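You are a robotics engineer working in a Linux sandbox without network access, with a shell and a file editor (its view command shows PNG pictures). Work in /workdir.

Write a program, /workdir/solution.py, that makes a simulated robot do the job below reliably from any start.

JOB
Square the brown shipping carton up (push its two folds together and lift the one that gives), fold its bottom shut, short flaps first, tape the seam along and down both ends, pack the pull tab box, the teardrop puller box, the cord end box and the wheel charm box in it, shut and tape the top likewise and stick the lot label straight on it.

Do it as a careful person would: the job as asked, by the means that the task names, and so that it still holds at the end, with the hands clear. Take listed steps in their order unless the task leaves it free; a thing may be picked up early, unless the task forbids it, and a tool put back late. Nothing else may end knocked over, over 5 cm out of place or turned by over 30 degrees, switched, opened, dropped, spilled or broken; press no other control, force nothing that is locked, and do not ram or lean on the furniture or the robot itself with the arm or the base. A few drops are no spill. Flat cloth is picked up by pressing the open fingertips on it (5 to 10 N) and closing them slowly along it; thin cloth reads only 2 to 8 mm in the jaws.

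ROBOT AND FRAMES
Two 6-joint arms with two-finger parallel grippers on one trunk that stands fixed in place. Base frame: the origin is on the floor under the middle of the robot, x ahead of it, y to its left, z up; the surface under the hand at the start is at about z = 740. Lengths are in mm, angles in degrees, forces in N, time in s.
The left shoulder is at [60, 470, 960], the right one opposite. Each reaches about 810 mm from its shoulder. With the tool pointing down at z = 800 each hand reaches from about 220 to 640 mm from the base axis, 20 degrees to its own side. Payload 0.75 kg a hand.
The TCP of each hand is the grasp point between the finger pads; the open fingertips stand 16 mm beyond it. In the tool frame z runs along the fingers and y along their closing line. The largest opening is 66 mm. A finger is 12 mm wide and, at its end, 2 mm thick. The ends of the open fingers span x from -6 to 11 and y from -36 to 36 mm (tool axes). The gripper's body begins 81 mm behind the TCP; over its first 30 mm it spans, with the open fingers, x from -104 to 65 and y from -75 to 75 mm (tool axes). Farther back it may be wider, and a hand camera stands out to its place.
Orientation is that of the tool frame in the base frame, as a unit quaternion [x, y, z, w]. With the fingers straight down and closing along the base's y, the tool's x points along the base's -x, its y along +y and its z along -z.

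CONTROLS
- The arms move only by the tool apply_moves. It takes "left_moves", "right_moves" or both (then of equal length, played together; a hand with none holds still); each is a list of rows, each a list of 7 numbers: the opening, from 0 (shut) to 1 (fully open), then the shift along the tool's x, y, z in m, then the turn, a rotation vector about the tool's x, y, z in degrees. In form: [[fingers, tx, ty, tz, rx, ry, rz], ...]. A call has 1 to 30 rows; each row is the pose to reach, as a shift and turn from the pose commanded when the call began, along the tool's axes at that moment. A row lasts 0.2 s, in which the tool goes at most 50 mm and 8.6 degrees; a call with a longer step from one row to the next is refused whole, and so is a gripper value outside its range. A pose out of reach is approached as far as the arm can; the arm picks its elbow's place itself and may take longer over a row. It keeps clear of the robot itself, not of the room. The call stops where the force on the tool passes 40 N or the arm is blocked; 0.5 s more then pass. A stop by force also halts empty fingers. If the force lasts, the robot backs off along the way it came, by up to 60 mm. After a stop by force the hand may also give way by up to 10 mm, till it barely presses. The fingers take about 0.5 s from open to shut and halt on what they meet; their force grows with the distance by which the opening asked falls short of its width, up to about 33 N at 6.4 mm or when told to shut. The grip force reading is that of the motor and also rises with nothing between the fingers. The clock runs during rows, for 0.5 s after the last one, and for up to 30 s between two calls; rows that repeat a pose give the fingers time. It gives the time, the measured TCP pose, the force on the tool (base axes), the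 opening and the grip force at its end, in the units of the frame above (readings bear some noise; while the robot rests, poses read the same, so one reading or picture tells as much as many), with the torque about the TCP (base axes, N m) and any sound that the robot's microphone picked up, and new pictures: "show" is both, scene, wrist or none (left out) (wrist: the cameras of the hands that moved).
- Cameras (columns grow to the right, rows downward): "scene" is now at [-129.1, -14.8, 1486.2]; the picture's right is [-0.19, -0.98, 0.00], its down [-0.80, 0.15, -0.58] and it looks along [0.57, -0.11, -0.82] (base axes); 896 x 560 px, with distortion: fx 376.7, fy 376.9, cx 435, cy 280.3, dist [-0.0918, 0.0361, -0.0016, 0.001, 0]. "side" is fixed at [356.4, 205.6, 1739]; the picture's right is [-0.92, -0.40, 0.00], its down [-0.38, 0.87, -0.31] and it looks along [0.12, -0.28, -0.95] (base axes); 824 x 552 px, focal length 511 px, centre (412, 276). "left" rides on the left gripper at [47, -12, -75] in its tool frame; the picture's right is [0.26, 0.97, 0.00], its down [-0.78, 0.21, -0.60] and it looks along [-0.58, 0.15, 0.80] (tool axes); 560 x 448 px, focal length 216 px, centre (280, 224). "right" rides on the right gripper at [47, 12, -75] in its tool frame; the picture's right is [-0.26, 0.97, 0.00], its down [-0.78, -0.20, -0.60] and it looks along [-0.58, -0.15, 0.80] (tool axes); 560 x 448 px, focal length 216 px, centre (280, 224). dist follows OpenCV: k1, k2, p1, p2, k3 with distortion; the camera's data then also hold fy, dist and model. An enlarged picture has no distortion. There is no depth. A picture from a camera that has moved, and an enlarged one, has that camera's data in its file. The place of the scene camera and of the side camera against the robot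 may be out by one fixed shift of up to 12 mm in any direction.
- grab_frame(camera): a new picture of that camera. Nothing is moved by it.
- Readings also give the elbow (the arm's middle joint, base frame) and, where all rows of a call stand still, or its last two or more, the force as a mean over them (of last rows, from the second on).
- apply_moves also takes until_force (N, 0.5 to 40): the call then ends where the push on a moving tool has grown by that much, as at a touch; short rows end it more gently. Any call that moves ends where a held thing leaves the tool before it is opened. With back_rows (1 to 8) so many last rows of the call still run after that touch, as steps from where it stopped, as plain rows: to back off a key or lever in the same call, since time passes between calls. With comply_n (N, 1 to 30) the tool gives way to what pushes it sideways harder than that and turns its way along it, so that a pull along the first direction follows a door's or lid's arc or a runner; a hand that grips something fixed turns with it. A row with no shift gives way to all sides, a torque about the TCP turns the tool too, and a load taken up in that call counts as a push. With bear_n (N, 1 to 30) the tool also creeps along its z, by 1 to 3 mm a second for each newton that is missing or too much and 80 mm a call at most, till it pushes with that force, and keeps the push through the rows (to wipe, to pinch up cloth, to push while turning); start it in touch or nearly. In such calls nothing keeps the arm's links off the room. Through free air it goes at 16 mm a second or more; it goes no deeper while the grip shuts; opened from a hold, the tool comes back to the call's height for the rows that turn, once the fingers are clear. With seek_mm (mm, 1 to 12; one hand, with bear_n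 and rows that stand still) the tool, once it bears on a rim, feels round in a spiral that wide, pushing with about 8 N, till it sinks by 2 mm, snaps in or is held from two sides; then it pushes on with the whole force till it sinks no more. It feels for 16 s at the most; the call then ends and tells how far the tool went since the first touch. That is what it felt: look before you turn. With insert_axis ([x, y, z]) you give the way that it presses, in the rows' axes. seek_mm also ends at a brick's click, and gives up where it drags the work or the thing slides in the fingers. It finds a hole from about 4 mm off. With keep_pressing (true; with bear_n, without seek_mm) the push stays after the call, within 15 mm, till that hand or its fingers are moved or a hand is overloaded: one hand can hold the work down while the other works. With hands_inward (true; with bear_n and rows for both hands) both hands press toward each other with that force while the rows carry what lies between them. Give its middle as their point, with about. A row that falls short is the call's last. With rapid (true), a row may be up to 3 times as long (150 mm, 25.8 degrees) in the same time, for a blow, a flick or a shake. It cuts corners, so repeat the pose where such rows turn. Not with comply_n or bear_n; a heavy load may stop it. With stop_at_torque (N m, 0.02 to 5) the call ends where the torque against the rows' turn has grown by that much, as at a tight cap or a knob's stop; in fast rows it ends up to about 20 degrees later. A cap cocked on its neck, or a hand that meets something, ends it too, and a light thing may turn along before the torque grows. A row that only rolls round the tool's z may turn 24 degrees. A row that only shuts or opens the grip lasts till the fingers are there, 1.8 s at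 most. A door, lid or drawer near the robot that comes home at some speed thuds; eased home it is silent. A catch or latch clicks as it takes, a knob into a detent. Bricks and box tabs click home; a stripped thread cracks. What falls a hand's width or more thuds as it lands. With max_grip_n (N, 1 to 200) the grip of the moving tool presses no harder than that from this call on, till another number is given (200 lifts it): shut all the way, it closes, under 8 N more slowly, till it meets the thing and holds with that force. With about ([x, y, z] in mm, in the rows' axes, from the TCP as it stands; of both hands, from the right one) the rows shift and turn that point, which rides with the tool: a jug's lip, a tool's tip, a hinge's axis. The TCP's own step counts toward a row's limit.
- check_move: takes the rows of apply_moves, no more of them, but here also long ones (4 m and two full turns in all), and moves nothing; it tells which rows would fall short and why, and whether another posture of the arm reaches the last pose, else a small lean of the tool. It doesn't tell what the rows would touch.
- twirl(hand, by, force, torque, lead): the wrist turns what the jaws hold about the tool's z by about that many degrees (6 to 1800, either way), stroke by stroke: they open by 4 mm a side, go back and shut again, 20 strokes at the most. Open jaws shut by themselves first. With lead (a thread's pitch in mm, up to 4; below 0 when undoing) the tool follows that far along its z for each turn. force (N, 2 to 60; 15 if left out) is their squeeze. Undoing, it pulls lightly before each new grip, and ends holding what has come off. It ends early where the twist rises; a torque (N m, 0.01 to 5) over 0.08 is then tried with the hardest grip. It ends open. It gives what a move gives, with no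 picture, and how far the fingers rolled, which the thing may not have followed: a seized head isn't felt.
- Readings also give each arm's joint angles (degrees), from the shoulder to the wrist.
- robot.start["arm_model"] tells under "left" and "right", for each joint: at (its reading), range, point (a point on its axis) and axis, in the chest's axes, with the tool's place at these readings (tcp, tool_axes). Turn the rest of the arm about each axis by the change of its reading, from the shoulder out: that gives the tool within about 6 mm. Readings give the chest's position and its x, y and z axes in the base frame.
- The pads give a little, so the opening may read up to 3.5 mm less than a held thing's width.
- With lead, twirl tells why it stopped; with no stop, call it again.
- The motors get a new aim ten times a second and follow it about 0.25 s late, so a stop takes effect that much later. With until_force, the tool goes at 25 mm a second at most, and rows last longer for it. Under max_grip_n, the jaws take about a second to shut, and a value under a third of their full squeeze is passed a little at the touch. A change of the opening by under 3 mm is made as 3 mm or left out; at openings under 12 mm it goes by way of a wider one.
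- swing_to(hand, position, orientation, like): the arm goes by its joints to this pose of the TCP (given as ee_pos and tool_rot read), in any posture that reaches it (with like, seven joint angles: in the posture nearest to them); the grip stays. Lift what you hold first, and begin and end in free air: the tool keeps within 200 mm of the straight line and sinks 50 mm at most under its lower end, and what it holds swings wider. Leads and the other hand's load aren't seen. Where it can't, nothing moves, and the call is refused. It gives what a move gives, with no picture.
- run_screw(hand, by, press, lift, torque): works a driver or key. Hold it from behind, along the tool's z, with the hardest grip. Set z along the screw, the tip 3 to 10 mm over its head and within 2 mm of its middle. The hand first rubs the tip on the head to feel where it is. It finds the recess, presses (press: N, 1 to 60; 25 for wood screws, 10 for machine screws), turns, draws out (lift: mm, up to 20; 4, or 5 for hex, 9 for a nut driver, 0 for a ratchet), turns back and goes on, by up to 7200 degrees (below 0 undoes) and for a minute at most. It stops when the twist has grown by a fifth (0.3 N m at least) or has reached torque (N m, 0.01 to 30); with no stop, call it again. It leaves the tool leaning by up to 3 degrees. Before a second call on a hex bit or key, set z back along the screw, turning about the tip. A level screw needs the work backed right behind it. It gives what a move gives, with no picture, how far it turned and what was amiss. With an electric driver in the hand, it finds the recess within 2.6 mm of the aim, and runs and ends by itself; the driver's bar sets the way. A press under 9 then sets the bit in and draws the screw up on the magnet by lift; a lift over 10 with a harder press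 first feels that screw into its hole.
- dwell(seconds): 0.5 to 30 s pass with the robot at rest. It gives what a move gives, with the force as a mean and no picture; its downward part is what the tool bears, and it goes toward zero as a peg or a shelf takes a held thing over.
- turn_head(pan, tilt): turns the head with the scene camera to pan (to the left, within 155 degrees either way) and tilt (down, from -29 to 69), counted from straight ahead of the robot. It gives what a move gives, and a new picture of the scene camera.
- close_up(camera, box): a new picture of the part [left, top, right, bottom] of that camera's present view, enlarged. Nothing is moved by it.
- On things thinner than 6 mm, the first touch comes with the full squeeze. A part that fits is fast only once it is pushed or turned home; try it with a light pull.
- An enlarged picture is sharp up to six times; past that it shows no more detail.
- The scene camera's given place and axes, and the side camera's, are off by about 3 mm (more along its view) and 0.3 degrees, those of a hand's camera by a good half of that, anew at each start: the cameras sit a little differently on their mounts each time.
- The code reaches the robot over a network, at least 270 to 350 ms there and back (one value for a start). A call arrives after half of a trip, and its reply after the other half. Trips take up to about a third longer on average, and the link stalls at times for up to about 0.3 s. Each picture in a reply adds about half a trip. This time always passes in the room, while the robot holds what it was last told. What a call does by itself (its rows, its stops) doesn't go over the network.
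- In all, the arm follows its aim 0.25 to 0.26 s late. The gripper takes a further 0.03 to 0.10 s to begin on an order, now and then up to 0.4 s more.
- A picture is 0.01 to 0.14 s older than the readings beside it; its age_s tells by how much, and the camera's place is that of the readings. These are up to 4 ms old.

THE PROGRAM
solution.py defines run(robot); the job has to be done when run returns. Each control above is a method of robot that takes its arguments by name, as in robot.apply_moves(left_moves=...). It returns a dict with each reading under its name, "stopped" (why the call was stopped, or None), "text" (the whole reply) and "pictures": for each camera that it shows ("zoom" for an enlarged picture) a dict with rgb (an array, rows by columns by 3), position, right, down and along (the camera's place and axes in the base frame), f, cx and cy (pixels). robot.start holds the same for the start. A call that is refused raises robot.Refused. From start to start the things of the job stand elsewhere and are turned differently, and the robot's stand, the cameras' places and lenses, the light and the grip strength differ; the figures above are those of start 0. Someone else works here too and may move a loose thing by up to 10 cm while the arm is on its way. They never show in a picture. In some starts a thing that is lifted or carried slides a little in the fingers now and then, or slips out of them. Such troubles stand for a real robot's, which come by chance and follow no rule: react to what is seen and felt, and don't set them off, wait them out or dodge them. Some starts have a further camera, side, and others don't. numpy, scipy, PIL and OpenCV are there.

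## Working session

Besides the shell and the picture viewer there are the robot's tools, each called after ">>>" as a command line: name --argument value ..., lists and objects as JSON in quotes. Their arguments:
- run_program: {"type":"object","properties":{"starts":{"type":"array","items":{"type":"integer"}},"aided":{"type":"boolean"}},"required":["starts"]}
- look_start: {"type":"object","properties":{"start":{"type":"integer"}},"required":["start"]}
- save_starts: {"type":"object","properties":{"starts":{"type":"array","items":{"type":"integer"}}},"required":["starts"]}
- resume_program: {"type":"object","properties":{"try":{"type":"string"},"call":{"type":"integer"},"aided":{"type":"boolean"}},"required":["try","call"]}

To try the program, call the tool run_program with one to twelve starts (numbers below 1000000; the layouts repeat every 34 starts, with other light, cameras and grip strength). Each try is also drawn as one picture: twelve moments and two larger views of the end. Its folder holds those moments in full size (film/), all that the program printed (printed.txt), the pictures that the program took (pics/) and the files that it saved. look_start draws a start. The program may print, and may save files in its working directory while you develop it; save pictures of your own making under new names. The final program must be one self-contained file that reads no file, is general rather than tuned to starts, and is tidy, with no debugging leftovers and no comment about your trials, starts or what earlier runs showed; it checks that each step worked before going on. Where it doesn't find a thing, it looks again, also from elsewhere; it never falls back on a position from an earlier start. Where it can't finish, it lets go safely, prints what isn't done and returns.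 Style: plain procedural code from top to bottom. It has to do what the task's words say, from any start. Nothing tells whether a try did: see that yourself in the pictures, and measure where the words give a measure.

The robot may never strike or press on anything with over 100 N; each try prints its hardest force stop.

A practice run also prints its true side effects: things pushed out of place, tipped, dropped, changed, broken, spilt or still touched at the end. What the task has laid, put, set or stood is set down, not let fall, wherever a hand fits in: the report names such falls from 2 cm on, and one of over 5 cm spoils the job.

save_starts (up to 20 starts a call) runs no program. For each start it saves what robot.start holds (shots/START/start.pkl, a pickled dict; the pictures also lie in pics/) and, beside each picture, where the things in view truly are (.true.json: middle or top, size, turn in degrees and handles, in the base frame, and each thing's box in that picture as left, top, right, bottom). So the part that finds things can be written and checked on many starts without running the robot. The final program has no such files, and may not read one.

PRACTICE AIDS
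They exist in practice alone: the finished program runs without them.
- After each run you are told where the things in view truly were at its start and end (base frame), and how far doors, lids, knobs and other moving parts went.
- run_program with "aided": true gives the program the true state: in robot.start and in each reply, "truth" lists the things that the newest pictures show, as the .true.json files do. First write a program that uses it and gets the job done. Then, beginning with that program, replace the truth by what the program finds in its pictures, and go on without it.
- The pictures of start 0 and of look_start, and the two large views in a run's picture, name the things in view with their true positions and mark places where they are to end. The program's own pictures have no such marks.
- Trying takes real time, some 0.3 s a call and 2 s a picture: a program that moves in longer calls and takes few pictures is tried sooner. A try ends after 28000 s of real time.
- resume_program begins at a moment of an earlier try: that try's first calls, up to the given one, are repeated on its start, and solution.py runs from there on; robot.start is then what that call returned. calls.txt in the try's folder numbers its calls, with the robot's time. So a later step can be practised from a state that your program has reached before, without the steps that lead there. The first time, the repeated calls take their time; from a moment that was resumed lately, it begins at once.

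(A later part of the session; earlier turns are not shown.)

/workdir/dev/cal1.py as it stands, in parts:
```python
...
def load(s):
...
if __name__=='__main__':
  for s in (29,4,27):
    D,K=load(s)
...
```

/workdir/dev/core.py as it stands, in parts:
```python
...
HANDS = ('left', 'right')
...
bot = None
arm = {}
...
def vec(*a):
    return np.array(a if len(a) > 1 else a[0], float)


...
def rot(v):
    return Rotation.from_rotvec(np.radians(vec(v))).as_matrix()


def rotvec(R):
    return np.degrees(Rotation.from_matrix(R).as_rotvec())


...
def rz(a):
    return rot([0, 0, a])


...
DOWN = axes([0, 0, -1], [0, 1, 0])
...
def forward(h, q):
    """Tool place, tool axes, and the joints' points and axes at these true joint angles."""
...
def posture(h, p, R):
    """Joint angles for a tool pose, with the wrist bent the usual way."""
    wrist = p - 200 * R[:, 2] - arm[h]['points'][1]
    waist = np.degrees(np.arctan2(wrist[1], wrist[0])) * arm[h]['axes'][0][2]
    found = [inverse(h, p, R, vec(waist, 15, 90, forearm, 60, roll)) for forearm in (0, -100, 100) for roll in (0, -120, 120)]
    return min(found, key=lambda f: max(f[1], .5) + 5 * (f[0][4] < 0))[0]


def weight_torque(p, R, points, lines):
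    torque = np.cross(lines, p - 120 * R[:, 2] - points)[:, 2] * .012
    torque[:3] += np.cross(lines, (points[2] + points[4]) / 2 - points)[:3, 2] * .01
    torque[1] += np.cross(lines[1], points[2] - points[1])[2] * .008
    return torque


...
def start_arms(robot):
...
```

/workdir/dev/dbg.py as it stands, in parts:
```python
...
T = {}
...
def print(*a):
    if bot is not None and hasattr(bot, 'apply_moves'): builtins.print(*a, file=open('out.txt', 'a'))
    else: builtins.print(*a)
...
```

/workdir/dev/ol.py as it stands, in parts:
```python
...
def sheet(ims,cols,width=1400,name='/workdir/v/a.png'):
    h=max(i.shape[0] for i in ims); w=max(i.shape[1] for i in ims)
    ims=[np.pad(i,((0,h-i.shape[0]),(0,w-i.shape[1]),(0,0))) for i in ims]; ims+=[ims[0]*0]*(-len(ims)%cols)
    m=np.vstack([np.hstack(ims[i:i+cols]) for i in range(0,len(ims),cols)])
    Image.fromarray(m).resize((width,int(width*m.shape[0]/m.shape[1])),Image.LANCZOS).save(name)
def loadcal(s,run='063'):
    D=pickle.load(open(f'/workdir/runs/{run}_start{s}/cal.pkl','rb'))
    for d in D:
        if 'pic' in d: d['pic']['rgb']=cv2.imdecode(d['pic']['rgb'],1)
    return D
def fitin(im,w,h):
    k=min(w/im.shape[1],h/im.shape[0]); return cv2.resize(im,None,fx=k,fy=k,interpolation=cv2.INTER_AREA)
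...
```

```bash
cd /workdir && cat > dev/vision.py <<'E'


# ---------------------------------------------------------------- pictures

eyes = {}


def mount_eye(camera, picture):
    """Notes a camera's lens and its place: on its hand, or in the base frame for the scene camera."""
    p, R = arm[camera]['read'] if camera in arm else (np.zeros(3), np.eye(3))
    eyes[camera] = dict(position=R.T @ (vec(picture['position']) - p), f=picture['f'], centre=vec(picture['cx'], picture['cy']),
                        axes=R.T @ np.column_stack([picture[k] for k in ('right', 'down', 'along')]),
                        size=vec(picture['rgb'].shape[1::-1]))


def project(view, points):
    local = (vec(points) - view['position']) @ view['axes']
    return local[:, :2] / np.maximum(local[:, 2:], 20) * view['f'] + view['centre']


def cast(view, pixels, z):
    """Where the lines of sight through these pixels meet the level z."""
    rays = np.column_stack([(pixels - view['centre']) / view['f'], np.ones(len(pixels))]) @ view['axes'].T
    return view['position'] + rays * ((z - view['position'][2]) / np.minimum(rays[:, 2], -.01))[:, None]


def develop(view, picture):
    rgb = cv2.GaussianBlur(picture['rgb'].astype(np.float32), (0, 0), 1) + 4
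    r, g, b = np.moveaxis(rgb, 2, 0)
    view.update(f=picture['f'], centre=vec(picture['cx'], picture['cy']), red=np.log(r / g), warm=np.log(g / b),
                light=rgb.mean(2), brown=r - b)
    return view


def look(camera, points, margin=25):
    """An enlarged picture round these points (margin in mm), with its hues and the camera's true pose."""
    view = dict(eyes[camera])
    if camera in arm:
        p, R = arm[camera]['at'], arm[camera]['facing']
        view.update(position=p + R @ view['position'], axes=R @ view['axes'])
    pixels = project(view, points)
    margin *= view['f'] / np.linalg.norm(np.mean(points, 0) - view['position'])
    box = np.r_[np.clip(pixels.min(0) - margin, 0, view['size'] - 40), np.clip(pixels.max(0) + margin, 40, view['size'])]
    return develop(view, bot.close_up(camera=camera, box=[int(v) for v in box])['pictures']['zoom'])


def hue(view, name):
    """The pixels that show card (taped or not), or one of the plain colours."""
    red, warm, light = view['red'], view['warm'], view['light']
    return {'card': (red > .04) & (red < .6) & (warm > .2) & (red < warm + .05) & (light > 35),
            'orange': (red > .2) & (warm > .62) & (red < warm - .2),
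            'yellow': (red > -.08) & (red < .27) & (warm > .72),
            'green': (red < -.4) & (warm > .2),
            'red': (red > .55) & (warm < .5),
            'grey': (np.abs(red + .07) < .1) & (np.abs(warm - .07) < .13) & (light > 60)}[name]


def morph(mask, how, size):
    return cv2.morphologyEx(mask.astype(np.uint8), how, cv2.getStructuringElement(cv2.MORPH_ELLIPSE, (int(size) | 1,) * 2)) > 0


def cover(view, parts):
    """The pixels that these convex parts would cover."""
    mask = np.zeros(view['light'].shape, np.uint8)
    for part in parts:
        cv2.fillConvexPoly(mask, cv2.convexHull(np.clip(project(view, part), -5000, 5000).astype(np.int32)), 1)
    return mask > 0


def outlines(mask, least=300):
    """The outlines of a mask's patches, largest first."""
    tidy = morph(morph(mask, cv2.MORPH_OPEN, 3), cv2.MORPH_CLOSE, 5)
    found = cv2.findContours(tidy.astype(np.uint8), cv2.RETR_EXTERNAL, cv2.CHAIN_APPROX_NONE)[0]
    return [c[:, 0] for c in sorted(found, key=cv2.contourArea, reverse=True) if cv2.contourArea(c) > least]


def rim(view, mask, parts, hidden=None):
    """Edge pixels of the mask's patches that lie mostly on these parts, without those next to the dark robot."""
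    expected = cover(view, parts)
    if (mask & expected).sum() < 200:
        return np.zeros((0, 2))
    if hidden is None:
        hidden = morph(~mask & (view['light'] < .62 * np.median(view['light'][mask & expected])), cv2.MORPH_OPEN, 13)
    hidden = morph(hidden, cv2.MORPH_DILATE, 11)
    hidden[:3], hidden[-3:], hidden[:, :3], hidden[:, -3:] = True, True, True, True
    found = [np.zeros((0, 2), int)]
    for line in outlines(mask):
        patch = cv2.fillPoly(np.zeros(mask.shape, np.uint8), [line], 1) > 0
        if (patch & expected).sum() > .35 * min(patch.sum(), expected.sum()):
            found.append(line[~hidden[line[:, 1], line[:, 0]]])
    return np.vstack(found)[::4] + .5


def gaps(view, edge, parts):
    """How far (about in mm) each edge pixel lies outside the silhouette of these convex parts."""
    each = []
    for part in parts:
        pixels = project(view, part)
        hull = pixels[cv2.convexHull(pixels.astype(np.float32), returnPoints=False)[:, 0]]
        normal = (np.roll(hull, -1, 0) - hull)[:, ::-1] * [1, -1]
        normal /= np.linalg.norm(normal, axis=1, keepdims=True) + 1e-9
        each.append((edge @ normal.T - (hull * normal).sum(1)).max(1))
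    return (np.min(each, 0) + .5) * np.linalg.norm(parts[0][0] - view['position']) / view['f']


def solve(misses, guess, scales=(12, 4, 1)):
    """Least squares that heeds outliers less and less."""
    for scale in scales:
        guess = least_squares(misses, guess, loss='cauchy', f_scale=scale, diff_step=None, max_nfev=20, ftol=1e-4).x
    return guess


def block(xs, ys, zs):
    return vec([(x, y, z) for x in xs for y in ys for z in zs])


def placed(parts, pose):
    """Parts shifted and turned by a pose (x, y, yaw)."""
    return [part @ rz(pose[2]).T + [pose[0], pose[1], 0] for part in parts]
E
cat > dev/t1.py <<'E'
exec(open('/workdir/dev/ol.py').read()); exec(open('/workdir/dev/vision.py').read())
import time
class F: pass
def flat_parts(d):
    L,Lf,Rr,Rf,xs,xl,zl,zm,zr=d
    top=lambda P:np.column_stack([P[:,:2],np.interp(P[:,1],[-260,-40,110],[zr,zm,zl])])
    return [top(block((-45.5,45.5),(Rr,-40,L),(0,))),top(block((-xs,xs),(Rf,-40,Lf),(0,))),top(block((-xl,xl),(Rf,-43),(0,))),block((-xl,xl),(-107,Lf),(743.6,))]
D0=vec(110,107,-260,-257,118,122,747.5,753,752)
def prep(s):
    D=loadcal(s); f=F(); f.start=D[1]['start']; start_arms(f)
    for h in HANDS: mount_eye(h,{**D[1]['mounts'][h],'rgb':np.zeros((448,560,3))})
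    mount_eye('scene',D[0]['pic'])
    t=D[1]['truth']['C inside']; C=rz(t['yaw']+90); c=vec(t['top'][0], t['top'][1], 0)+C@vec(40, 0, 0); pose=vec(c[0],c[1],t['yaw']+90)
    V=[]
    for d in D:
        if d['tag'] in('flat','left','right'):
            cam=d['tag'] if d['tag']!='flat' else 'scene'; v=dict(eyes[cam]); v['cam']=cam
            if cam!='scene': v.update(position=d['at']+d['facing']@v['position'],axes=d['facing']@v['axes'],q=d['q'],at=d['at'],facing=d['facing'])
            develop(v,d['pic']); parts=placed(flat_parts(D0),pose); m=hue(v,'card')&(v['warm']<.62)
            m&=v['brown']>.55*np.median(v['brown'][m&cover(v,parts)]); v['edge']=rim(v,m,parts); v['rgb']=d['pic']['rgb']; V.append(v)
    return D,V,pose
def viewed(v,x,off):
    """x: 6 mount errors"""
    e=eyes[v['cam']]; p,R=np.zeros(3),np.eye(3)
    if v['cam']!='scene':
        (p0,R0,_,_),(p1,R1,_,_)=forward(v['cam'],v['q']),forward(v['cam'],v['q']+off); p=v['at']+p1-p0; R=R1@R0.T@v['facing']
    return {**v,'position':p+R@(e['position']+x[:3]),'axes':R@rot(x[3:])@e['axes']}
def misses(x,V,dims):
    parts=placed(flat_parts(dims),x[:3]); out=[]
    for v in V:
        k={'scene':3,'left':9,'right':21}[v['cam']]
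        out.append(gaps(viewed(v,x[k:k+6],x[k+6:k+12]),v['edge'],parts) if len(v['edge']) else np.zeros(0))
    return out
PRIOR=np.r_[[50]*3,[7]*3,[.3]*3,([1.7]*3+[.17]*3+[3]*6)*2]
if __name__=='__main__':
  np.set_printoptions(precision=2)
  for s in map(int,sys.argv[1:]):
    D,V,pose=prep(s); x0=np.r_[pose,np.zeros(30)]; t0=time.time()
    x=solve(lambda x:np.r_[np.concatenate(misses(x,V,D0)),(x-x0)/PRIOR*.9],x0)
    e=misses(x,V,D0); print(s,'%.0fs'%(time.time()-t0),'pose err',x[:3]-pose,'scene',x[3:9],'med',vec([np.median(np.abs(a)) for a in e]).round(1).tolist()); print('   L',x[9:15],x[15:21]); print('   R',x[21:27],x[27:])
    y=solve(lambda y:np.r_[np.concatenate(misses(y[:33],V,y[33:])),(y[:33]-x0)/np.r_[.2,.2,.1,PRIOR[3:]]*.9,(y[33:]-D0)/3],np.r_[x,D0],(1,)); print('   dims',y[33:],'med',np.median(np.abs(np.concatenate(misses(y[:33],V,y[33:])))).round(2))
  ims=[]
  for v in V[:9]:
    k={'scene':3,'left':9,'right':21}[v['cam']]; w=viewed(v,x[k:k+6],x[k+6:k+12]); im=v['rgb'].copy()
    for p,g in zip(v['edge'],gaps(w,v['edge'],placed(flat_parts(D0),x[:3]))): cv2.circle(im,tuple(map(int,p)),2,(0,255,0) if abs(g)<1 else (255,0,0) if g>0 else (0,0,255),-1)
    ims.append(fitin(im,560,448))
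  sheet(ims,3,1400)
E
python3 dev/t1.py 29 4 6
```

```text
29 7s pose err [ 4.05 -4.36 -0.63] scene [ 2.63 -4.48 -4.09  0.16 -0.85 -0.64] med [0.2, 0.4, 0.7, 0.6, 0.7, 0.9, 0.8, 0.6, 0.7, 1.4, 0.4, 0.8, 0.5, 1.2, 0.5]
   L [-3.04 -1.01  1.13 -0.32  0.2   0.03] [ 0.47 -0.04 -0.29 -0.9  -0.3  -0.62]
   R [ 2.04 -2.03 -6.94 -0.1  -0.22  0.03] [-1.74 -0.02 -0.07  4.25 -0.66  1.23]
   dims [ 111.25  107.14 -259.56 -255.77  117.15  120.7   745.4   751.66  752.76] med 0.37
4 6s pose err [1.05 0.44 0.29] scene [-3.21  4.3  -4.83 -0.13 -0.28  0.32] med [0.3, 0.6, 0.5, 0.6, 0.6, 0.8, 0.6, 0.6, 0.4, 1.1, 0.4, 0.5, 0.4, 0.7, 0.4]
   L [ 1.34 -1.47 -4.76  0.13 -0.08 -0.02] [ 0.35  0.43 -0.26  0.11 -1.2  -3.78]
   R [ 3.03 -1.71  0.56  0.06 -0.2   0.02] [ 0.35 -0.04  0.06 -0.72 -0.64  0.24]
   dims [ 112.33  107.44 -260.86 -257.24  117.75  121.15  743.95  752.28  750.57] med 0.46
6 7s pose err [-1.36 -0.95 -0.03] scene [ -5.63 -11.37   4.82   0.45  -0.29   0.24] med [0.6, 0.6, 0.5, 1.1, 0.7, 0.9, 0.6, 1.0, 0.8, 1.1, 0.6, 0.6, 0.8, 0.6, 0.5]
   L [  9.33   0.09 -13.79   0.07  -0.05   0.05] [-0.46 -0.02 -0.35  1.56  0.83 -0.81]
   R [-0.43  0.15 -1.14  0.3   0.16 -0.  ] [-1.   -0.13  0.47  2.31 -0.3  -3.28]
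   dims [ 110.49  106.   -260.93 -257.45  116.98  120.67  743.37  751.96  750.1 ] med 0.65
```

View /workdir/v/a.png

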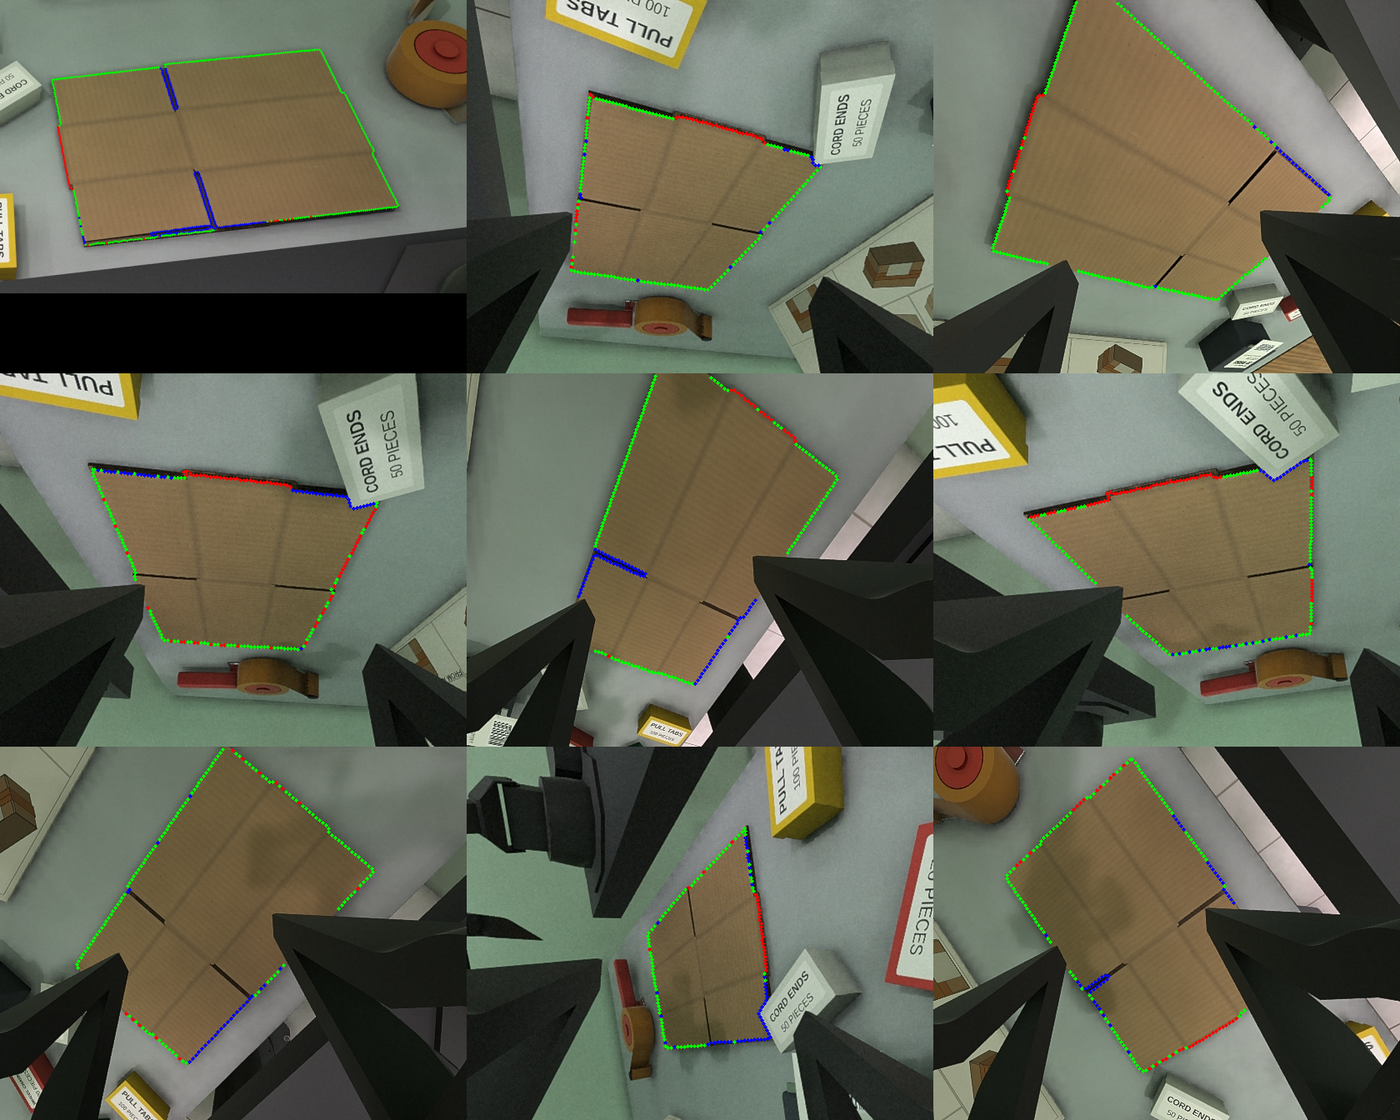

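```bash
cd /workdir && sed -i 's/m&=v\[.brown.\]>.55\*/m\&=v["brown"]>TH*/; s/^import time/import time; TH=float(os.environ.get("TH",.55)); REP=int(os.environ.get("REP",30))/' dev/t1.py && sed -i '1s/^/import os\n/' dev/t1.py && python3 - <<'E'
s=open('/workdir/dev/t1.py').read()
s=s.replace("(x-x0)/PRIOR*.9],x0)","np.tile((x-x0)/PRIOR*.25,REP*4)],x0)").replace("(y[:33]-x0)/np.r_[.2,.2,.1,PRIOR[3:]]*.9,","np.tile((y[:33]-x0)/np.r_[.4,.4,.3,PRIOR[3:]]*.25,REP*4),")
s=s.replace("D0=vec(110,107,-260,-257,118,122,747.5,753,752)","D0=vec(eval(os.environ.get('D0','111.3,107,-260.5,-257,117.3,121,745,752,751')))")
s=s.replace("'med',vec([np.median(np.abs(a)) for a in e]).round(1).tolist()); print('   L',x[9:15],x[15:21]); print('   R',x[21:27],x[27:])","'med',np.median(np.abs(np.concatenate(e))).round(2)); print('   L',x[9:12].round(1),x[15:21],'R',x[21:24].round(1),x[27:])")
open('/workdir/dev/t1.py','w').write(s)
E
(TH=.55 python3 dev/t1.py 29 4 27 6 15 20 9 21 > v/o1.txt &  TH=.68 python3 dev/t1.py 29 4 27 6 15 20 9 21 > v/o2.txt; wait); cat v/o1.txt; echo; grep -v '^   L' v/o2.txt
```

```text
29 10s pose err [ 1.76 -1.37 -0.12] scene [ 9.17 -4.52  2.79  0.09 -0.17 -0.28] med 0.44
   L [-1.5 -0.5 -0.8] [ 0.37  0.21 -0.29 -0.92 -0.22 -0.11] R [ 0.1 -1.9 -4.1] [-1.54  0.02 -0.02  4.22 -0.69  1.08]
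   dims [ 108.28  104.19 -261.51 -257.75  116.97  120.36  744.87  751.46  752.74] med 0.39
4 8s pose err [ 0.79 -0.7   0.3 ] scene [ 5.24  5.29  0.63 -0.15  0.34  0.17] med 0.46
   L [ 0.4 -1.1 -1.7] [ 0.37  0.45 -0.25  0.13 -1.21 -3.78] R [ 1.4 -1.9  1.1] [ 0.14  0.1   0.16 -0.73 -0.7   0.06]
   dims [ 111.34  106.22 -260.76 -257.16  117.43  120.87  744.36  752.31  750.66] med 0.47
27 13s pose err [ 7.54 -1.98  0.21] scene [ 4.98 -2.38  1.46 -0.15  0.13 -0.08] med 0.58
   L [-0.1  2.5 -0.4] [ 1.24  0.26 -0.29 -1.9  -3.75  0.22] R [ 0.5  0.1 -0.6] [ 1.06 -0.1  -0.   -3.6  -1.82  0.57]
   dims [ 109.92  105.09 -261.24 -257.44  116.52  120.32  744.05  751.83  750.84] med 0.57
6 9s pose err [-0.53 -1.69 -0.09] scene [ 4.5  -3.24  3.23 -0.02  0.16 -0.14] med 0.64
   L [ 6.7  0.1 -8.4] [-0.51 -0.13 -0.22  1.56  0.76 -1.04] R [-0.7 -1.   0.6] [-1.27 -0.25  0.63  2.33 -0.47 -3.5 ]
   dims [ 109.45  105.   -261.66 -258.18  116.73  120.5   743.31  752.06  749.87] med 0.68
15 6s pose err [-1.45 -0.32 -0.07] scene [ 9.11  1.99  0.43  0.11  0.18 -0.21] med 0.44
   L [ 0.8 -0.2 -1. ] [ 1.12  0.04  0.27 -3.01 -0.41 -2.02] R [-0.9 -0.7  0.5] [ 0.5   0.07  0.01 -1.35  0.43 -0.31]
   dims [ 111.45  105.84 -261.64 -258.21  118.16  121.38  744.65  751.66  751.86] med 0.44
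20 6s pose err [8.46 2.27 0.83] scene [ 7.18  3.46 -3.33 -0.14  0.09  0.54] med 0.74
   L [-0.5  2.3 -0.7] [-1.23 -0.02 -0.03  2.2  -0.5   3.06] R [-1.7  0.4  0.1] [ 0.89  0.31 -0.24 -1.52 -2.83  0.83]
   dims [ 112.46  107.26 -259.5  -256.45  117.8   120.91  743.44  752.6   751.37] med 0.67
9 11s pose err [-1.16 -0.47 -0.12] scene [-0.39  3.86  0.17  0.29 -0.14 -0.22] med 0.64
   L [ 2.9  0.4 -6.1] [ 0.76  0.25 -0.07 -0.5  -1.69 -3.49] R [2.2 1.7 1. ] [-1.37  0.19 -0.14  3.39  0.66  1.18]
   dims [ 109.19  104.6  -260.05 -256.45  116.62  120.05  743.8   751.66  751.58] med 0.61
21 8s pose err [ 6.75 -0.05  0.32] scene [10.36 -3.42 -2.2   0.02  0.37  0.64] med 0.67
   L [ 1.   0.5 -0.3] [-0.17  0.41 -0.76 -0.23 -0.42 -0.57] R [-1.7  0.2  1.9] [-1.01 -0.09 -0.15  2.45 -1.25  1.43]
   dims [ 114.18  107.56 -255.04 -251.46  117.27  120.67  746.61  751.98  752.43] med 0.64

29 12s pose err [ 2.41 -1.32 -0.25] scene [ 4.82 -4.29  1.38  0.05 -0.42 -0.24] med 0.56
   dims [ 108.62  104.8  -259.   -255.44  116.    119.5   744.09  750.38  751.4 ] med 0.51
4 9s pose err [ 1.66 -1.13  0.26] scene [ 1.37  4.48  0.14 -0.16  0.12  0.24] med 0.59
   dims [ 110.37  105.79 -259.81 -256.35  116.59  120.34  744.03  751.97  750.03] med 0.57
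27 7s pose err [ 8.61 -2.52  0.04] scene [-7.67 -3.28 -2.49 -0.1  -0.6  -0.02] med 0.66
   dims [ 108.93  104.64 -260.52 -256.88  115.7   119.74  743.59  751.66  750.35] med 0.63
6 9s pose err [-0.39 -2.14 -0.09] scene [ 1.78 -2.95  4.03 -0.04  0.05 -0.11] med 0.75
   dims [ 107.33  103.02 -260.45 -257.06  115.14  119.26  743.2   752.29  748.74] med 0.79
15 8s pose err [-0.22 -1.04 -0.04] scene [ 4.82  0.44 -1.17  0.05 -0.08 -0.03] med 0.55
   dims [ 110.69  105.61 -260.49 -257.2   117.12  120.77  744.6   750.87  750.7 ] med 0.55
20 8s pose err [9.54 0.33 0.84] scene [ 5.26  1.62 -0.94 -0.14  0.07  0.63] med 0.81
   dims [ 111.56  106.72 -259.85 -257.12  117.23  120.7   743.41  751.83  750.18] med 0.76
9 11s pose err [ 0.84 -1.36 -0.21] scene [-1.53  2.54  1.86  0.32 -0.23 -0.22] med 0.69
   dims [ 107.95  103.42 -257.72 -255.89  115.63  119.42  744.03  751.51  750.83] med 0.67
21 10s pose err [ 7.37 -0.76  0.27] scene [ 5.37 -1.44 -3.39 -0.15  0.11  0.69] med 0.78
   dims [ 113.28  108.65 -253.69 -250.35  116.5   119.72  744.73  751.14  751.35] med 0.84
```

```bash
cd /workdir && cat > dev/t2.py <<'E'
exec(open('/workdir/dev/t1.py').read().split("if __name__")[0])
np.set_printoptions(precision=2)
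DD=vec(110.5,106,-260.7,-257.3,117.2,120.7,744.2,752,751.2)
out={}
for s in map(int,sys.argv[1:]):
    D,V,pose=prep(s); parts=placed(flat_parts(DD),pose); rows=[]
    for v in V:
        def m(x): return gaps({**v,'position':v['position']+x[:3],'axes':rot(x[3:])@v['axes']},v['edge'],parts)
        x=solve(lambda x:np.r_[m(x),x/[30,30,30,6,6,6]],np.zeros(6),(12,4,1,.5))
        r=least_squares(m,x,loss='cauchy',f_scale=.5); J=r.jac; 
        rows.append(dict(cam=v['cam'],q=v.get('q'),at=v.get('at'),facing=v.get('facing'),p=v['position']+r.x[:3],R=rot(r.x[3:])@v['axes'],H=J.T@J,med=np.median(np.abs(r.fun)),x=r.x))
    out[s]=dict(rows=rows,start=D[1]['start'],eyes=dict(eyes),pose=pose)
    print(s,'free med',vec([r['med'] for r in rows]),'scene',rows[0]['x'])
pickle.dump(out,open('v/poses%s.pkl'%sys.argv[1],'wb'))
E
(python3 dev/t2.py 29 4 27 6 & python3 dev/t2.py 15 20 9 21; wait)
cat > dev/t3.py <<'E'
exec(open('/workdir/dev/ol.py').read())
np.set_printoptions(precision=2)
class F: pass
O={**pickle.load(open('v/poses29.pkl','rb')),**pickle.load(open('v/poses15.pkl','rb'))}
for s,o in O.items():
    f=F(); f.start=o['start']; start_arms(f)
    for h in HANDS:
        rows=[r for r in o['rows'] if r['cam']==h]; e=o['eyes'][h]; qs=[vec(0,0,0,0,0,0)+posture(h,vec(240,520 if h=='left' else -520,1040),DOWN)]+[r['q'] for r in rows]
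        for i,r in enumerate(rows): r['dir']=np.sign(qs[i+1]-qs[i]); r['w']=weight_torque(*forward(h,r['q'])); r['L']=np.linalg.cholesky(r['H']+1e-6*np.eye(6)).T
        def res(x,mode):
            out=[]
            for r in rows:
                dq=x[:6]+('f' in mode)*x[12:18]*r['w']+('d' in mode)*x[18:24]*r['dir']+('p' in mode)*x[24:30]*np.tanh(r['w']/.03)
                (p0,R0,_,_),(p1,R1,_,_)=forward(h,r['q']),forward(h,r['q']+dq); p=r['at']+p1-p0; R=R1@R0.T@r['facing']
                d=np.r_[p+R@(e['position']+x[6:9])-r['p'],rotvec(R@rot(x[9:12])@e['axes']@r['R'].T)]; out.append(r['L']@d/4)
            return np.concatenate(out)
        line=f'{s} {h[0]}'
        for mode in ('','f','d','p','fd'):
            pr=np.r_[[3]*6,[1.7]*3,[.17]*3,.3,.2,.2,1,1,1,[.5]*12]
            r=least_squares(lambda x:np.r_[res(x,mode),x/pr],np.zeros(30)); line+=f' [{mode}] {2*r.cost:.0f}'
            if mode=='': line+=f' off {r.x[:6]}'
            if mode=='d': line+=f' {r.x[18:24]}'
        print(line)
E
python3 dev/t3.py
```

```text
29 free med [0.21 0.48 0.34 0.5  0.39 0.4  0.34 0.51 0.25 0.53 0.26 0.45 0.3  0.42 0.27] scene [ 9.27 -5.71  1.97  0.11 -0.12 -0.15]
4 free med [0.24 0.53 0.22 0.5  0.29 0.42 0.28 0.57 0.25 0.57 0.27 0.55 0.35 0.33 0.27] scene [ 8.79 12.52  0.04 -0.4   0.51 -0.26]
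27 free med [0.6  0.57 0.25 0.51 0.36 0.47 0.3  0.64 0.3  0.49 0.28 0.47 0.5  0.35 0.39] scene [-16.28  -3.12  -5.97   0.05  -0.74  -0.13]
6 free med [0.39 0.52 0.25 0.56 0.41 0.66 0.29 0.69 0.43 0.45 0.42 0.52 0.36 0.45 0.36] scene [ 9.65 -2.99  5.26  0.    0.46 -0.11]
15 free med [0.21 0.54 0.29 0.48 0.29 0.51 0.37 0.44 0.32 0.52 0.29 0.51 0.17 0.39 0.24] scene [13.52  2.83  0.39  0.01  0.32 -0.22]
20 free med [0.31 0.62 0.43 0.86 0.37 0.93 0.59 1.42 0.63 0.73 0.39 0.95 0.38 0.77 0.45] scene [ 6.23  9.95 -1.8  -0.26  0.34 -0.25]
9 free med [0.59 0.69 0.33 0.46 0.32 0.81 0.32 0.7  0.28 0.66 0.33 0.6  0.37 0.69 0.3 ] scene [-3.39 -0.48 -1.79  0.61 -0.43 -0.26]
21 free med [0.29 0.38 0.29 0.43 0.36 0.44 0.31 0.45 0.35 0.65 0.4  0.41 0.37 0.41 0.46] scene [ 7.14 -4.99 -0.91  0.17  0.57  0.48]
29 l [] 10 off [ 0.42  0.25 -0.25 -0.9  -0.19  0.07] [f] 7 [d] 4 [ 0.02 -0.01 -0.04  0.04  0.04  0.02] [p] 10 [fd] 3
29 r [] 13 off [-1.44 -0.11  0.16  4.19 -0.75  1.1 ] [f] 9 [d] 10 [0.   0.08 0.07 0.06 0.   0.01] [p] 10 [fd] 9
4 l [] 18 off [ 0.43  0.49 -0.24  0.14 -1.18 -3.96] [f] 17 [d] 12 [ 0.04 -0.07 -0.02 -0.03  0.01 -0.03] [p] 16 [fd] 11
4 r [] 11 off [ 0.22  0.07  0.28 -0.75 -0.73  0.48] [f] 8 [d] 8 [0.01 0.08 0.05 0.07 0.02 0.02] [p] 11 [fd] 7
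27 l [] 47 off [ 1.77  0.52 -0.34 -2.01 -3.61  0.54] [f] 35 [d] 36 [-0.04 -0.   -0.08  0.01  0.03 -0.16] [p] 44 [fd] 23
27 r [] 35 off [ 1.84 -0.2   0.64 -3.72 -1.99  1.66] [f] 20 [d] 19 [-0.    0.15 -0.04  0.02  0.    0.14] [p] 31 [fd] 14
6 l [] 59 off [-0.6  -0.2  -0.09  1.54  0.76 -1.09] [f] 39 [d] 47 [ 0.08  0.1   0.28 -0.14  0.09 -0.07] [p] 58 [fd] 26
6 r [] 17 off [-1.15 -0.29  0.51  2.3  -0.43 -3.48] [f] 15 [d] 15 [-0.02  0.06  0.08 -0.01  0.04  0.07] [p] 16 [fd] 13
15 l [] 11 off [ 1.03  0.06  0.22 -2.96 -0.44 -2.04] [f] 9 [d] 8 [ 0.01 -0.08 -0.05  0.04  0.02  0.02] [p] 10 [fd] 7
15 r [] 11 off [ 0.39  0.28 -0.25 -1.37  0.5  -0.52] [f] 10 [d] 8 [0.08 0.01 0.05 0.03 0.06 0.05] [p] 9 [fd] 7
20 l [] 15 off [-0.64 -0.03  0.    2.19 -0.47  2.86] [f] 14 [d] 13 [0.03 0.05 0.08 0.03 0.01 0.01] [p] 15 [fd] 12
20 r [] 104 off [ 0.55  0.13  0.87 -1.21 -3.17  1.2 ] [f] 19 [d] 66 [-0.02 -0.12 -0.31 -0.1  -0.3   0.1 ] [p] 46 [fd] 16
9 l [] 25 off [ 0.67  0.1   0.05 -0.52 -1.81 -3.46] [f] 19 [d] 22 [ 0.    0.13  0.17  0.01  0.02 -0.02] [p] 23 [fd] 15
9 r [] 12 off [-1.52  0.3  -0.32  3.39  0.74  0.91] [f] 11 [d] 10 [ 0.    0.02  0.02  0.03 -0.03 -0.05] [p] 11 [fd] 9
21 l [] 21 off [ 0.31  0.41 -0.67 -0.29 -0.39 -0.39] [f] 14 [d] 12 [ 0.04 -0.15 -0.03  0.01  0.03  0.03] [p] 20 [fd] 6
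21 r [] 83 off [-0.83  0.05  0.72  2.69 -1.59  1.99] [f] 26 [d] 52 [-0.24  0.01 -0.09 -0.14  0.11  0.06] [p] 45 [fd] 20
```

```bash
cd /workdir && python3 - <<'E'
s=open('/workdir/dev/t3.py').read()
s=s.replace("('','f','d','p','fd')","('','f')").replace("if mode=='': line+=f' off {r.x[:6]}'","if mode=='f': line+=f' off {r.x[:6]} flex {r.x[12:18]} m {r.x[6:9].round(1)}'").replace("print(line)","print(line)\n        if s==20: print(vec([r['w'] for r in rows]))")
exec(s)
E
```

```text
29 l [] 10 [f] 7 off [ 0.44 -0.08 -0.46 -0.91 -0.35  0.05] flex [ 0.   -0.02 -0.09  0.07  0.07 -0.  ] m [-1.  -0.3 -1.1]
29 r [] 13 [f] 9 off [-1.56 -0.38  0.38  4.32 -0.7   0.96] flex [ 0.   -0.03  0.03 -0.25  0.19 -0.  ] m [-1.  -1.2 -2.3]
4 l [] 18 [f] 17 off [ 0.43  0.47 -0.25  0.16 -1.21 -3.99] flex [-0.   -0.   -0.01  0.06  0.07 -0.01] m [ 0.2 -1.1 -1.8]
4 r [] 11 [f] 8 off [ 0.15 -0.3   0.81 -0.72 -0.82  0.36] flex [ 0.   -0.03  0.07  0.06  0.1   0.  ] m [ 0.3 -1.   1.4]
27 l [] 47 [f] 35 off [ 1.56 -0.7   1.   -1.48 -3.7   0.1 ] flex [ 0.   -0.06  0.13 -0.52  0.01  0.  ] m [ 0.8  2.6 -2. ]
27 r [] 35 [f] 20 off [ 1.69 -1.29  0.62 -3.58 -2.    1.37] flex [-0.   -0.08 -0.07 -0.46  0.04 -0.  ] m [ 0.9  1.1 -1.3]
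6 l [] 59 [f] 39 off [-0.93 -1.84  2.35  2.41  0.79 -1.83] flex [ 0.   -0.1   0.3  -0.7  -0.17 -0.  ] m [ 5.   1.2 -4.5]
6 r [] 17 [f] 15 off [-1.16  0.03  0.75  2.31 -0.5  -3.49] flex [-0.    0.02  0.06  0.21  0.18  0.  ] m [-1.1 -1.   1.2]
15 l [] 11 [f] 9 off [ 1.05  0.08  0.24 -2.98 -0.48 -2.07] flex [ 0.   -0.    0.01  0.2   0.01  0.  ] m [-0.   0.   0.2]
15 r [] 11 [f] 10 off [ 0.38  0.6  -0.24 -1.34  0.61 -0.54] flex [-0.    0.03  0.04 -0.12 -0.13 -0.  ] m [-1.1 -1.4  1.3]
20 l [] 15 [f] 14 off [-0.64  0.12 -0.14  2.22 -0.47  2.85] flex [ 0.    0.01 -0.02 -0.05  0.09  0.  ] m [-0.6  2.2 -1.3]
[[ -0.    -6.59  -5.37  -0.11  -0.59  -0.  ]
 [ -0.    -9.25  -5.19   0.14  -0.54  -0.  ]
 [ -0.   -10.31  -5.27   0.26  -0.42  -0.  ]
 [ -0.   -11.93  -4.83   0.75   0.22   0.  ]
 [ -0.    -7.32  -3.53   0.54   0.59   0.  ]
 [ -0.    -9.2   -4.23   0.68   0.6    0.  ]
 [ -0.   -10.23  -5.07   0.65   0.38   0.  ]]
20 r [] 104 [f] 19 off [ 0.7  -1.22 -0.32 -1.56 -2.83  1.55] flex [-0.   -0.13 -0.25 -1.14 -0.44  0.  ] m [ 0.3  1.4 -2.8]
[[ 0.   -0.75 -5.18  0.32 -0.23  0.  ]
 [ 0.   -7.05 -5.13 -0.41 -0.08 -0.  ]
 [ 0.   -4.85 -4.44 -0.66  0.32 -0.  ]
 [ 0.   -9.02 -4.52 -0.48  0.37 -0.  ]
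 [ 0.   -6.45 -4.74  0.19 -0.13  0.  ]
 [ 0.   -7.46 -4.89 -0.04 -0.15  0.  ]
 [ 0.   -3.16 -5.25  0.29 -0.38 -0.  ]]
9 l [] 25 [f] 19 off [ 0.56 -0.3   0.75 -0.33 -1.74 -3.61] flex [-0.   -0.02  0.1  -0.3  -0.01 -0.  ] m [ 2.1  0.  -3.1]
9 r [] 12 [f] 11 off [-1.45  0.55 -0.3   3.32  0.73  1.  ] flex [-0.    0.02  0.02  0.16 -0.08  0.  ] m [1.6 1.5 2. ]
21 l [] 21 [f] 14 off [ 0.25 -0.27  0.14  0.04 -0.53 -0.84] flex [-0.   -0.05  0.08  0.01  0.07  0.  ] m [ 1.2  0.4 -1.1]
21 r [] 83 [f] 26 off [-0.75 -1.69  0.24  2.57 -1.25  2.06] flex [-0.   -0.11 -0.14 -1.15 -0.78 -0.  ] m [-0.2  0.5  1.8]
```

```bash
cd /workdir && cat > dev/t4.py <<'E'
exec(open('/workdir/dev/t1.py').read().split("if __name__")[0])
DD=vec(110.5,106,-260.7,-257.3,117.2,120.7,744.2,752,751.2)
O={**pickle.load(open('v/poses29.pkl','rb')),**pickle.load(open('v/poses15.pkl','rb'))}
ims=[]
for s,idx in ((20,(0,2,6,8,7)),(21,(0,2,8,14)),(27,(0,1,12))):
    D,V,pose=prep(s); parts=placed(flat_parts(DD),pose)
    for i in idx:
        v=V[i]; r=O[s]['rows'][i]; w={**v,'position':r['p'],'axes':r['R']}; im=v['rgb'].copy()
        for p,g in zip(v['edge'],gaps(w,v['edge'],parts)): cv2.circle(im,tuple(map(int,p)),2,(0,255,0) if abs(g)<1 else (255,0,0) if g>0 else (0,0,255),-1)
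        ims.append(fitin(im,560,448))
sheet(ims,4,1600)
E
python3 dev/t4.py
```

```text
(no output)
```

View /workdir/v/a.png

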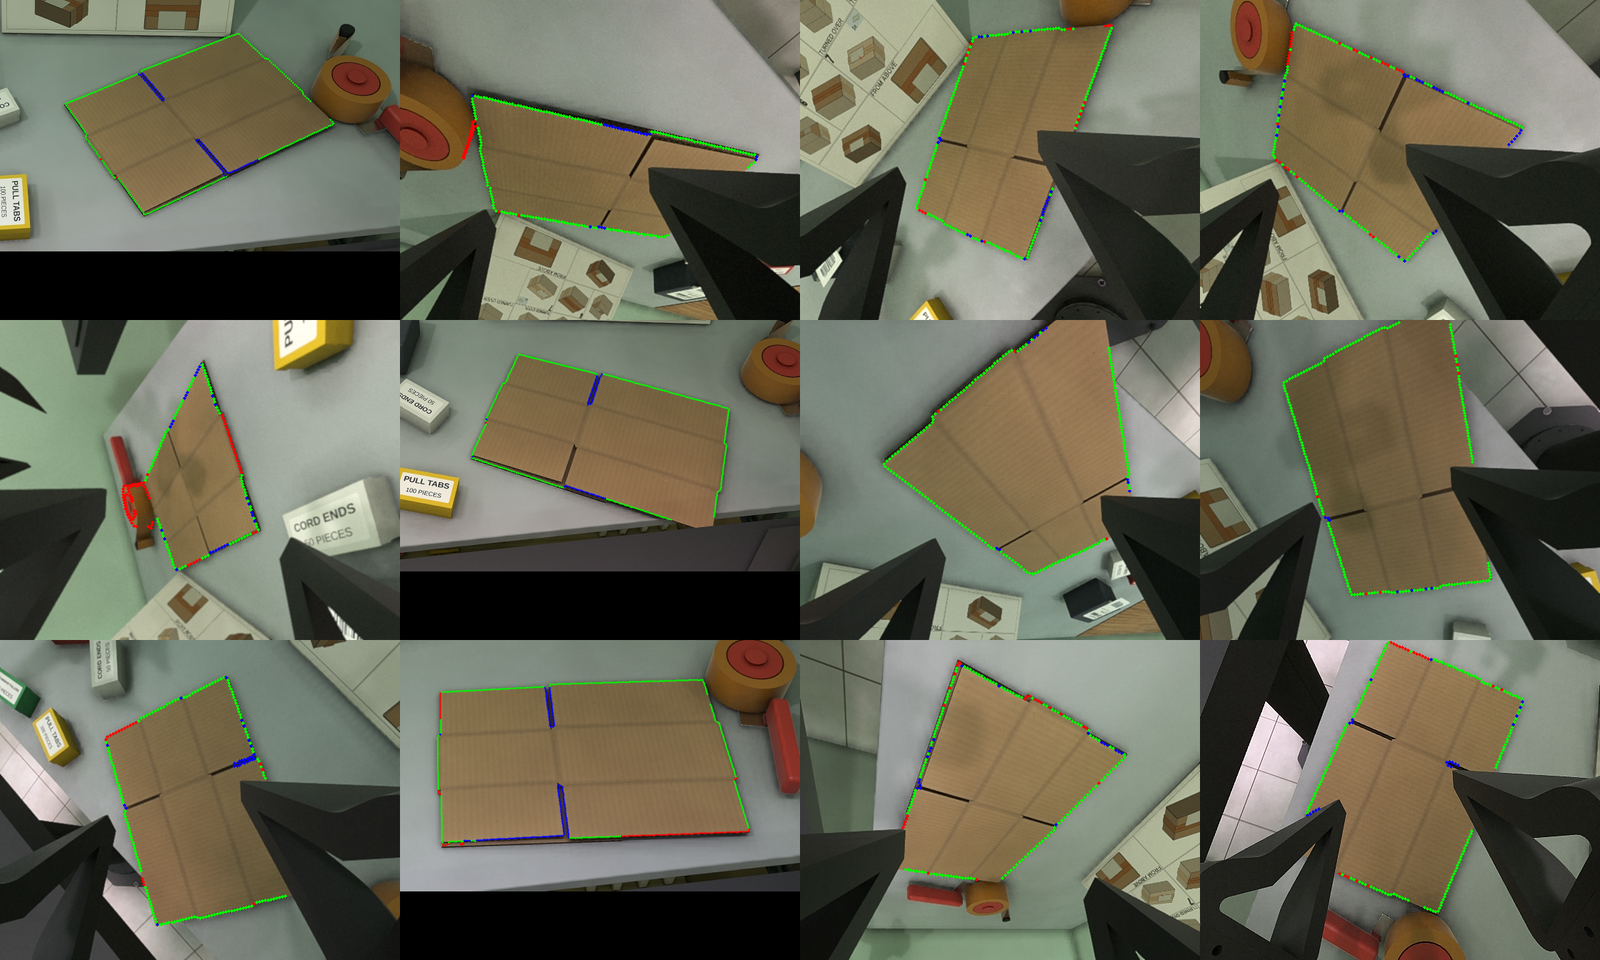

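```bash
cd /workdir && sed -i 's/for s in (29,4,27):/for s in map(int,sys.argv[1:]):/' dev/cal1.py && (python3 dev/cal1.py 27 > v/o1.txt & python3 dev/cal1.py 4 > v/o2.txt; wait); cat v/o1.txt v/o2.txt | grep -v '^   ' | cut -c1-230
```

```text
27 left [] med 0.71 off [ 2.   0.  -0.3 -1.8 -3.6 -0.1] flex  play  
27 left ['flex'] med 0.68 off [ 1.9 -0.9  1.2 -1.7 -3.6 -0.2] flex [0.0, -0.04, 0.2, -0.26, -0.19, 0.01] play  
27 left ['flex', 'play'] med 0.68 off [ 1.9 -0.5  0.8 -1.7 -3.6 -0.2] flex [0.0, -0.03, 0.16, -0.27, -0.0, 0.01] play [-0.   0.  -0.   0.  -0.1  0.1] 
27 left ['flex', 'play', 'gain'] med 0.57 off [ 0.6 -4.2  5.8 -1.9 -2.8 -0.1] flex [0.0, -0.16, 0.61, -0.98, -0.36, -0.0] play [-0.  0. -0.  0. -0. -0.] [ 2.  -0.1  0.1  0.1  0.4  0.1]
27 right [] med 0.78 off [ 1.  -0.4  0.3 -3.4 -1.9  0.5] flex  play  
27 right ['flex'] med 0.71 off [ 1.4  0.4 -0.3 -3.5 -1.8  0.7] flex [0.0, 0.09, -0.04, -0.32, -0.1, 0.0] play  
27 right ['flex', 'play'] med 0.71 off [ 1.4  0.3 -0.2 -3.5 -1.8  0.7] flex [0.0, 0.09, -0.03, -0.41, -0.1, 0.0] play [-0. -0.  0.  0. -0.  0.] 
27 right ['flex', 'play', 'gain'] med 0.68 off [ 1.9  0.4 -1.6 -3.4 -1.5  0.7] flex [0.0, 0.16, -0.35, 0.21, -0.09, -0.0] play [ 0. -0.  0.  0.  0. -0.] [ 0.8  1.9  0.7 -0.8  0.   0.1]
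4 left [] med 0.63 off [ 0.6 -0.2 -0.1  0.1 -1.1 -3.6] flex  play  
4 left ['flex'] med 0.6 off [ 0.7 -0.1  0.5 -0.  -1.1 -3.7] flex [-0.0, -0.01, 0.15, 0.4, -0.0, 0.01] play  
4 left ['flex', 'play'] med 0.6 off [ 0.6 -0.   0.6 -0.  -1.1 -3.7] flex [-0.0, -0.01, 0.17, 0.3, -0.08, -0.0] play [-0.   0.  -0.   0.1  0.1 -0. ] 
4 left ['flex', 'play', 'gain'] med 0.53 off [-0.3 -2.9  2.6 -0.1 -0.3 -3.8] flex [-0.0, -0.14, 0.25, 0.05, -0.15, 0.01] play [-0.   0.  -0.   0.1  0.1  0.1] [ 1.4  0.2  0.6 -0.1  0.6 -0. ]
4 right [] med 0.71 off [ 0.1 -0.5  0.5 -0.7 -0.9  0.2] flex  play  
4 right ['flex'] med 0.65 off [-0.1  0.6  0.3 -0.7 -0.5  0.1] flex [0.0, 0.06, 0.14, -0.04, 0.16, -0.01] play  
4 right ['flex', 'play'] med 0.68 off [-0.2  0.8  0.1 -0.7 -0.5  0. ] flex [-0.0, 0.07, 0.1, -0.02, -0.03, -0.01] play [-0.  -0.  -0.   0.   0.1 -0.1] 
4 right ['flex', 'play', 'gain'] med 0.7 off [-0.3  1.8 -1.2 -0.7 -0.3 -0. ] flex [-0.0, 0.14, -0.04, 0.22, 0.07, -0.0] play [-0.  -0.   0.   0.   0.1 -0. ] [-0.   1.   0.3 -0.2  0.  -0.1]
```

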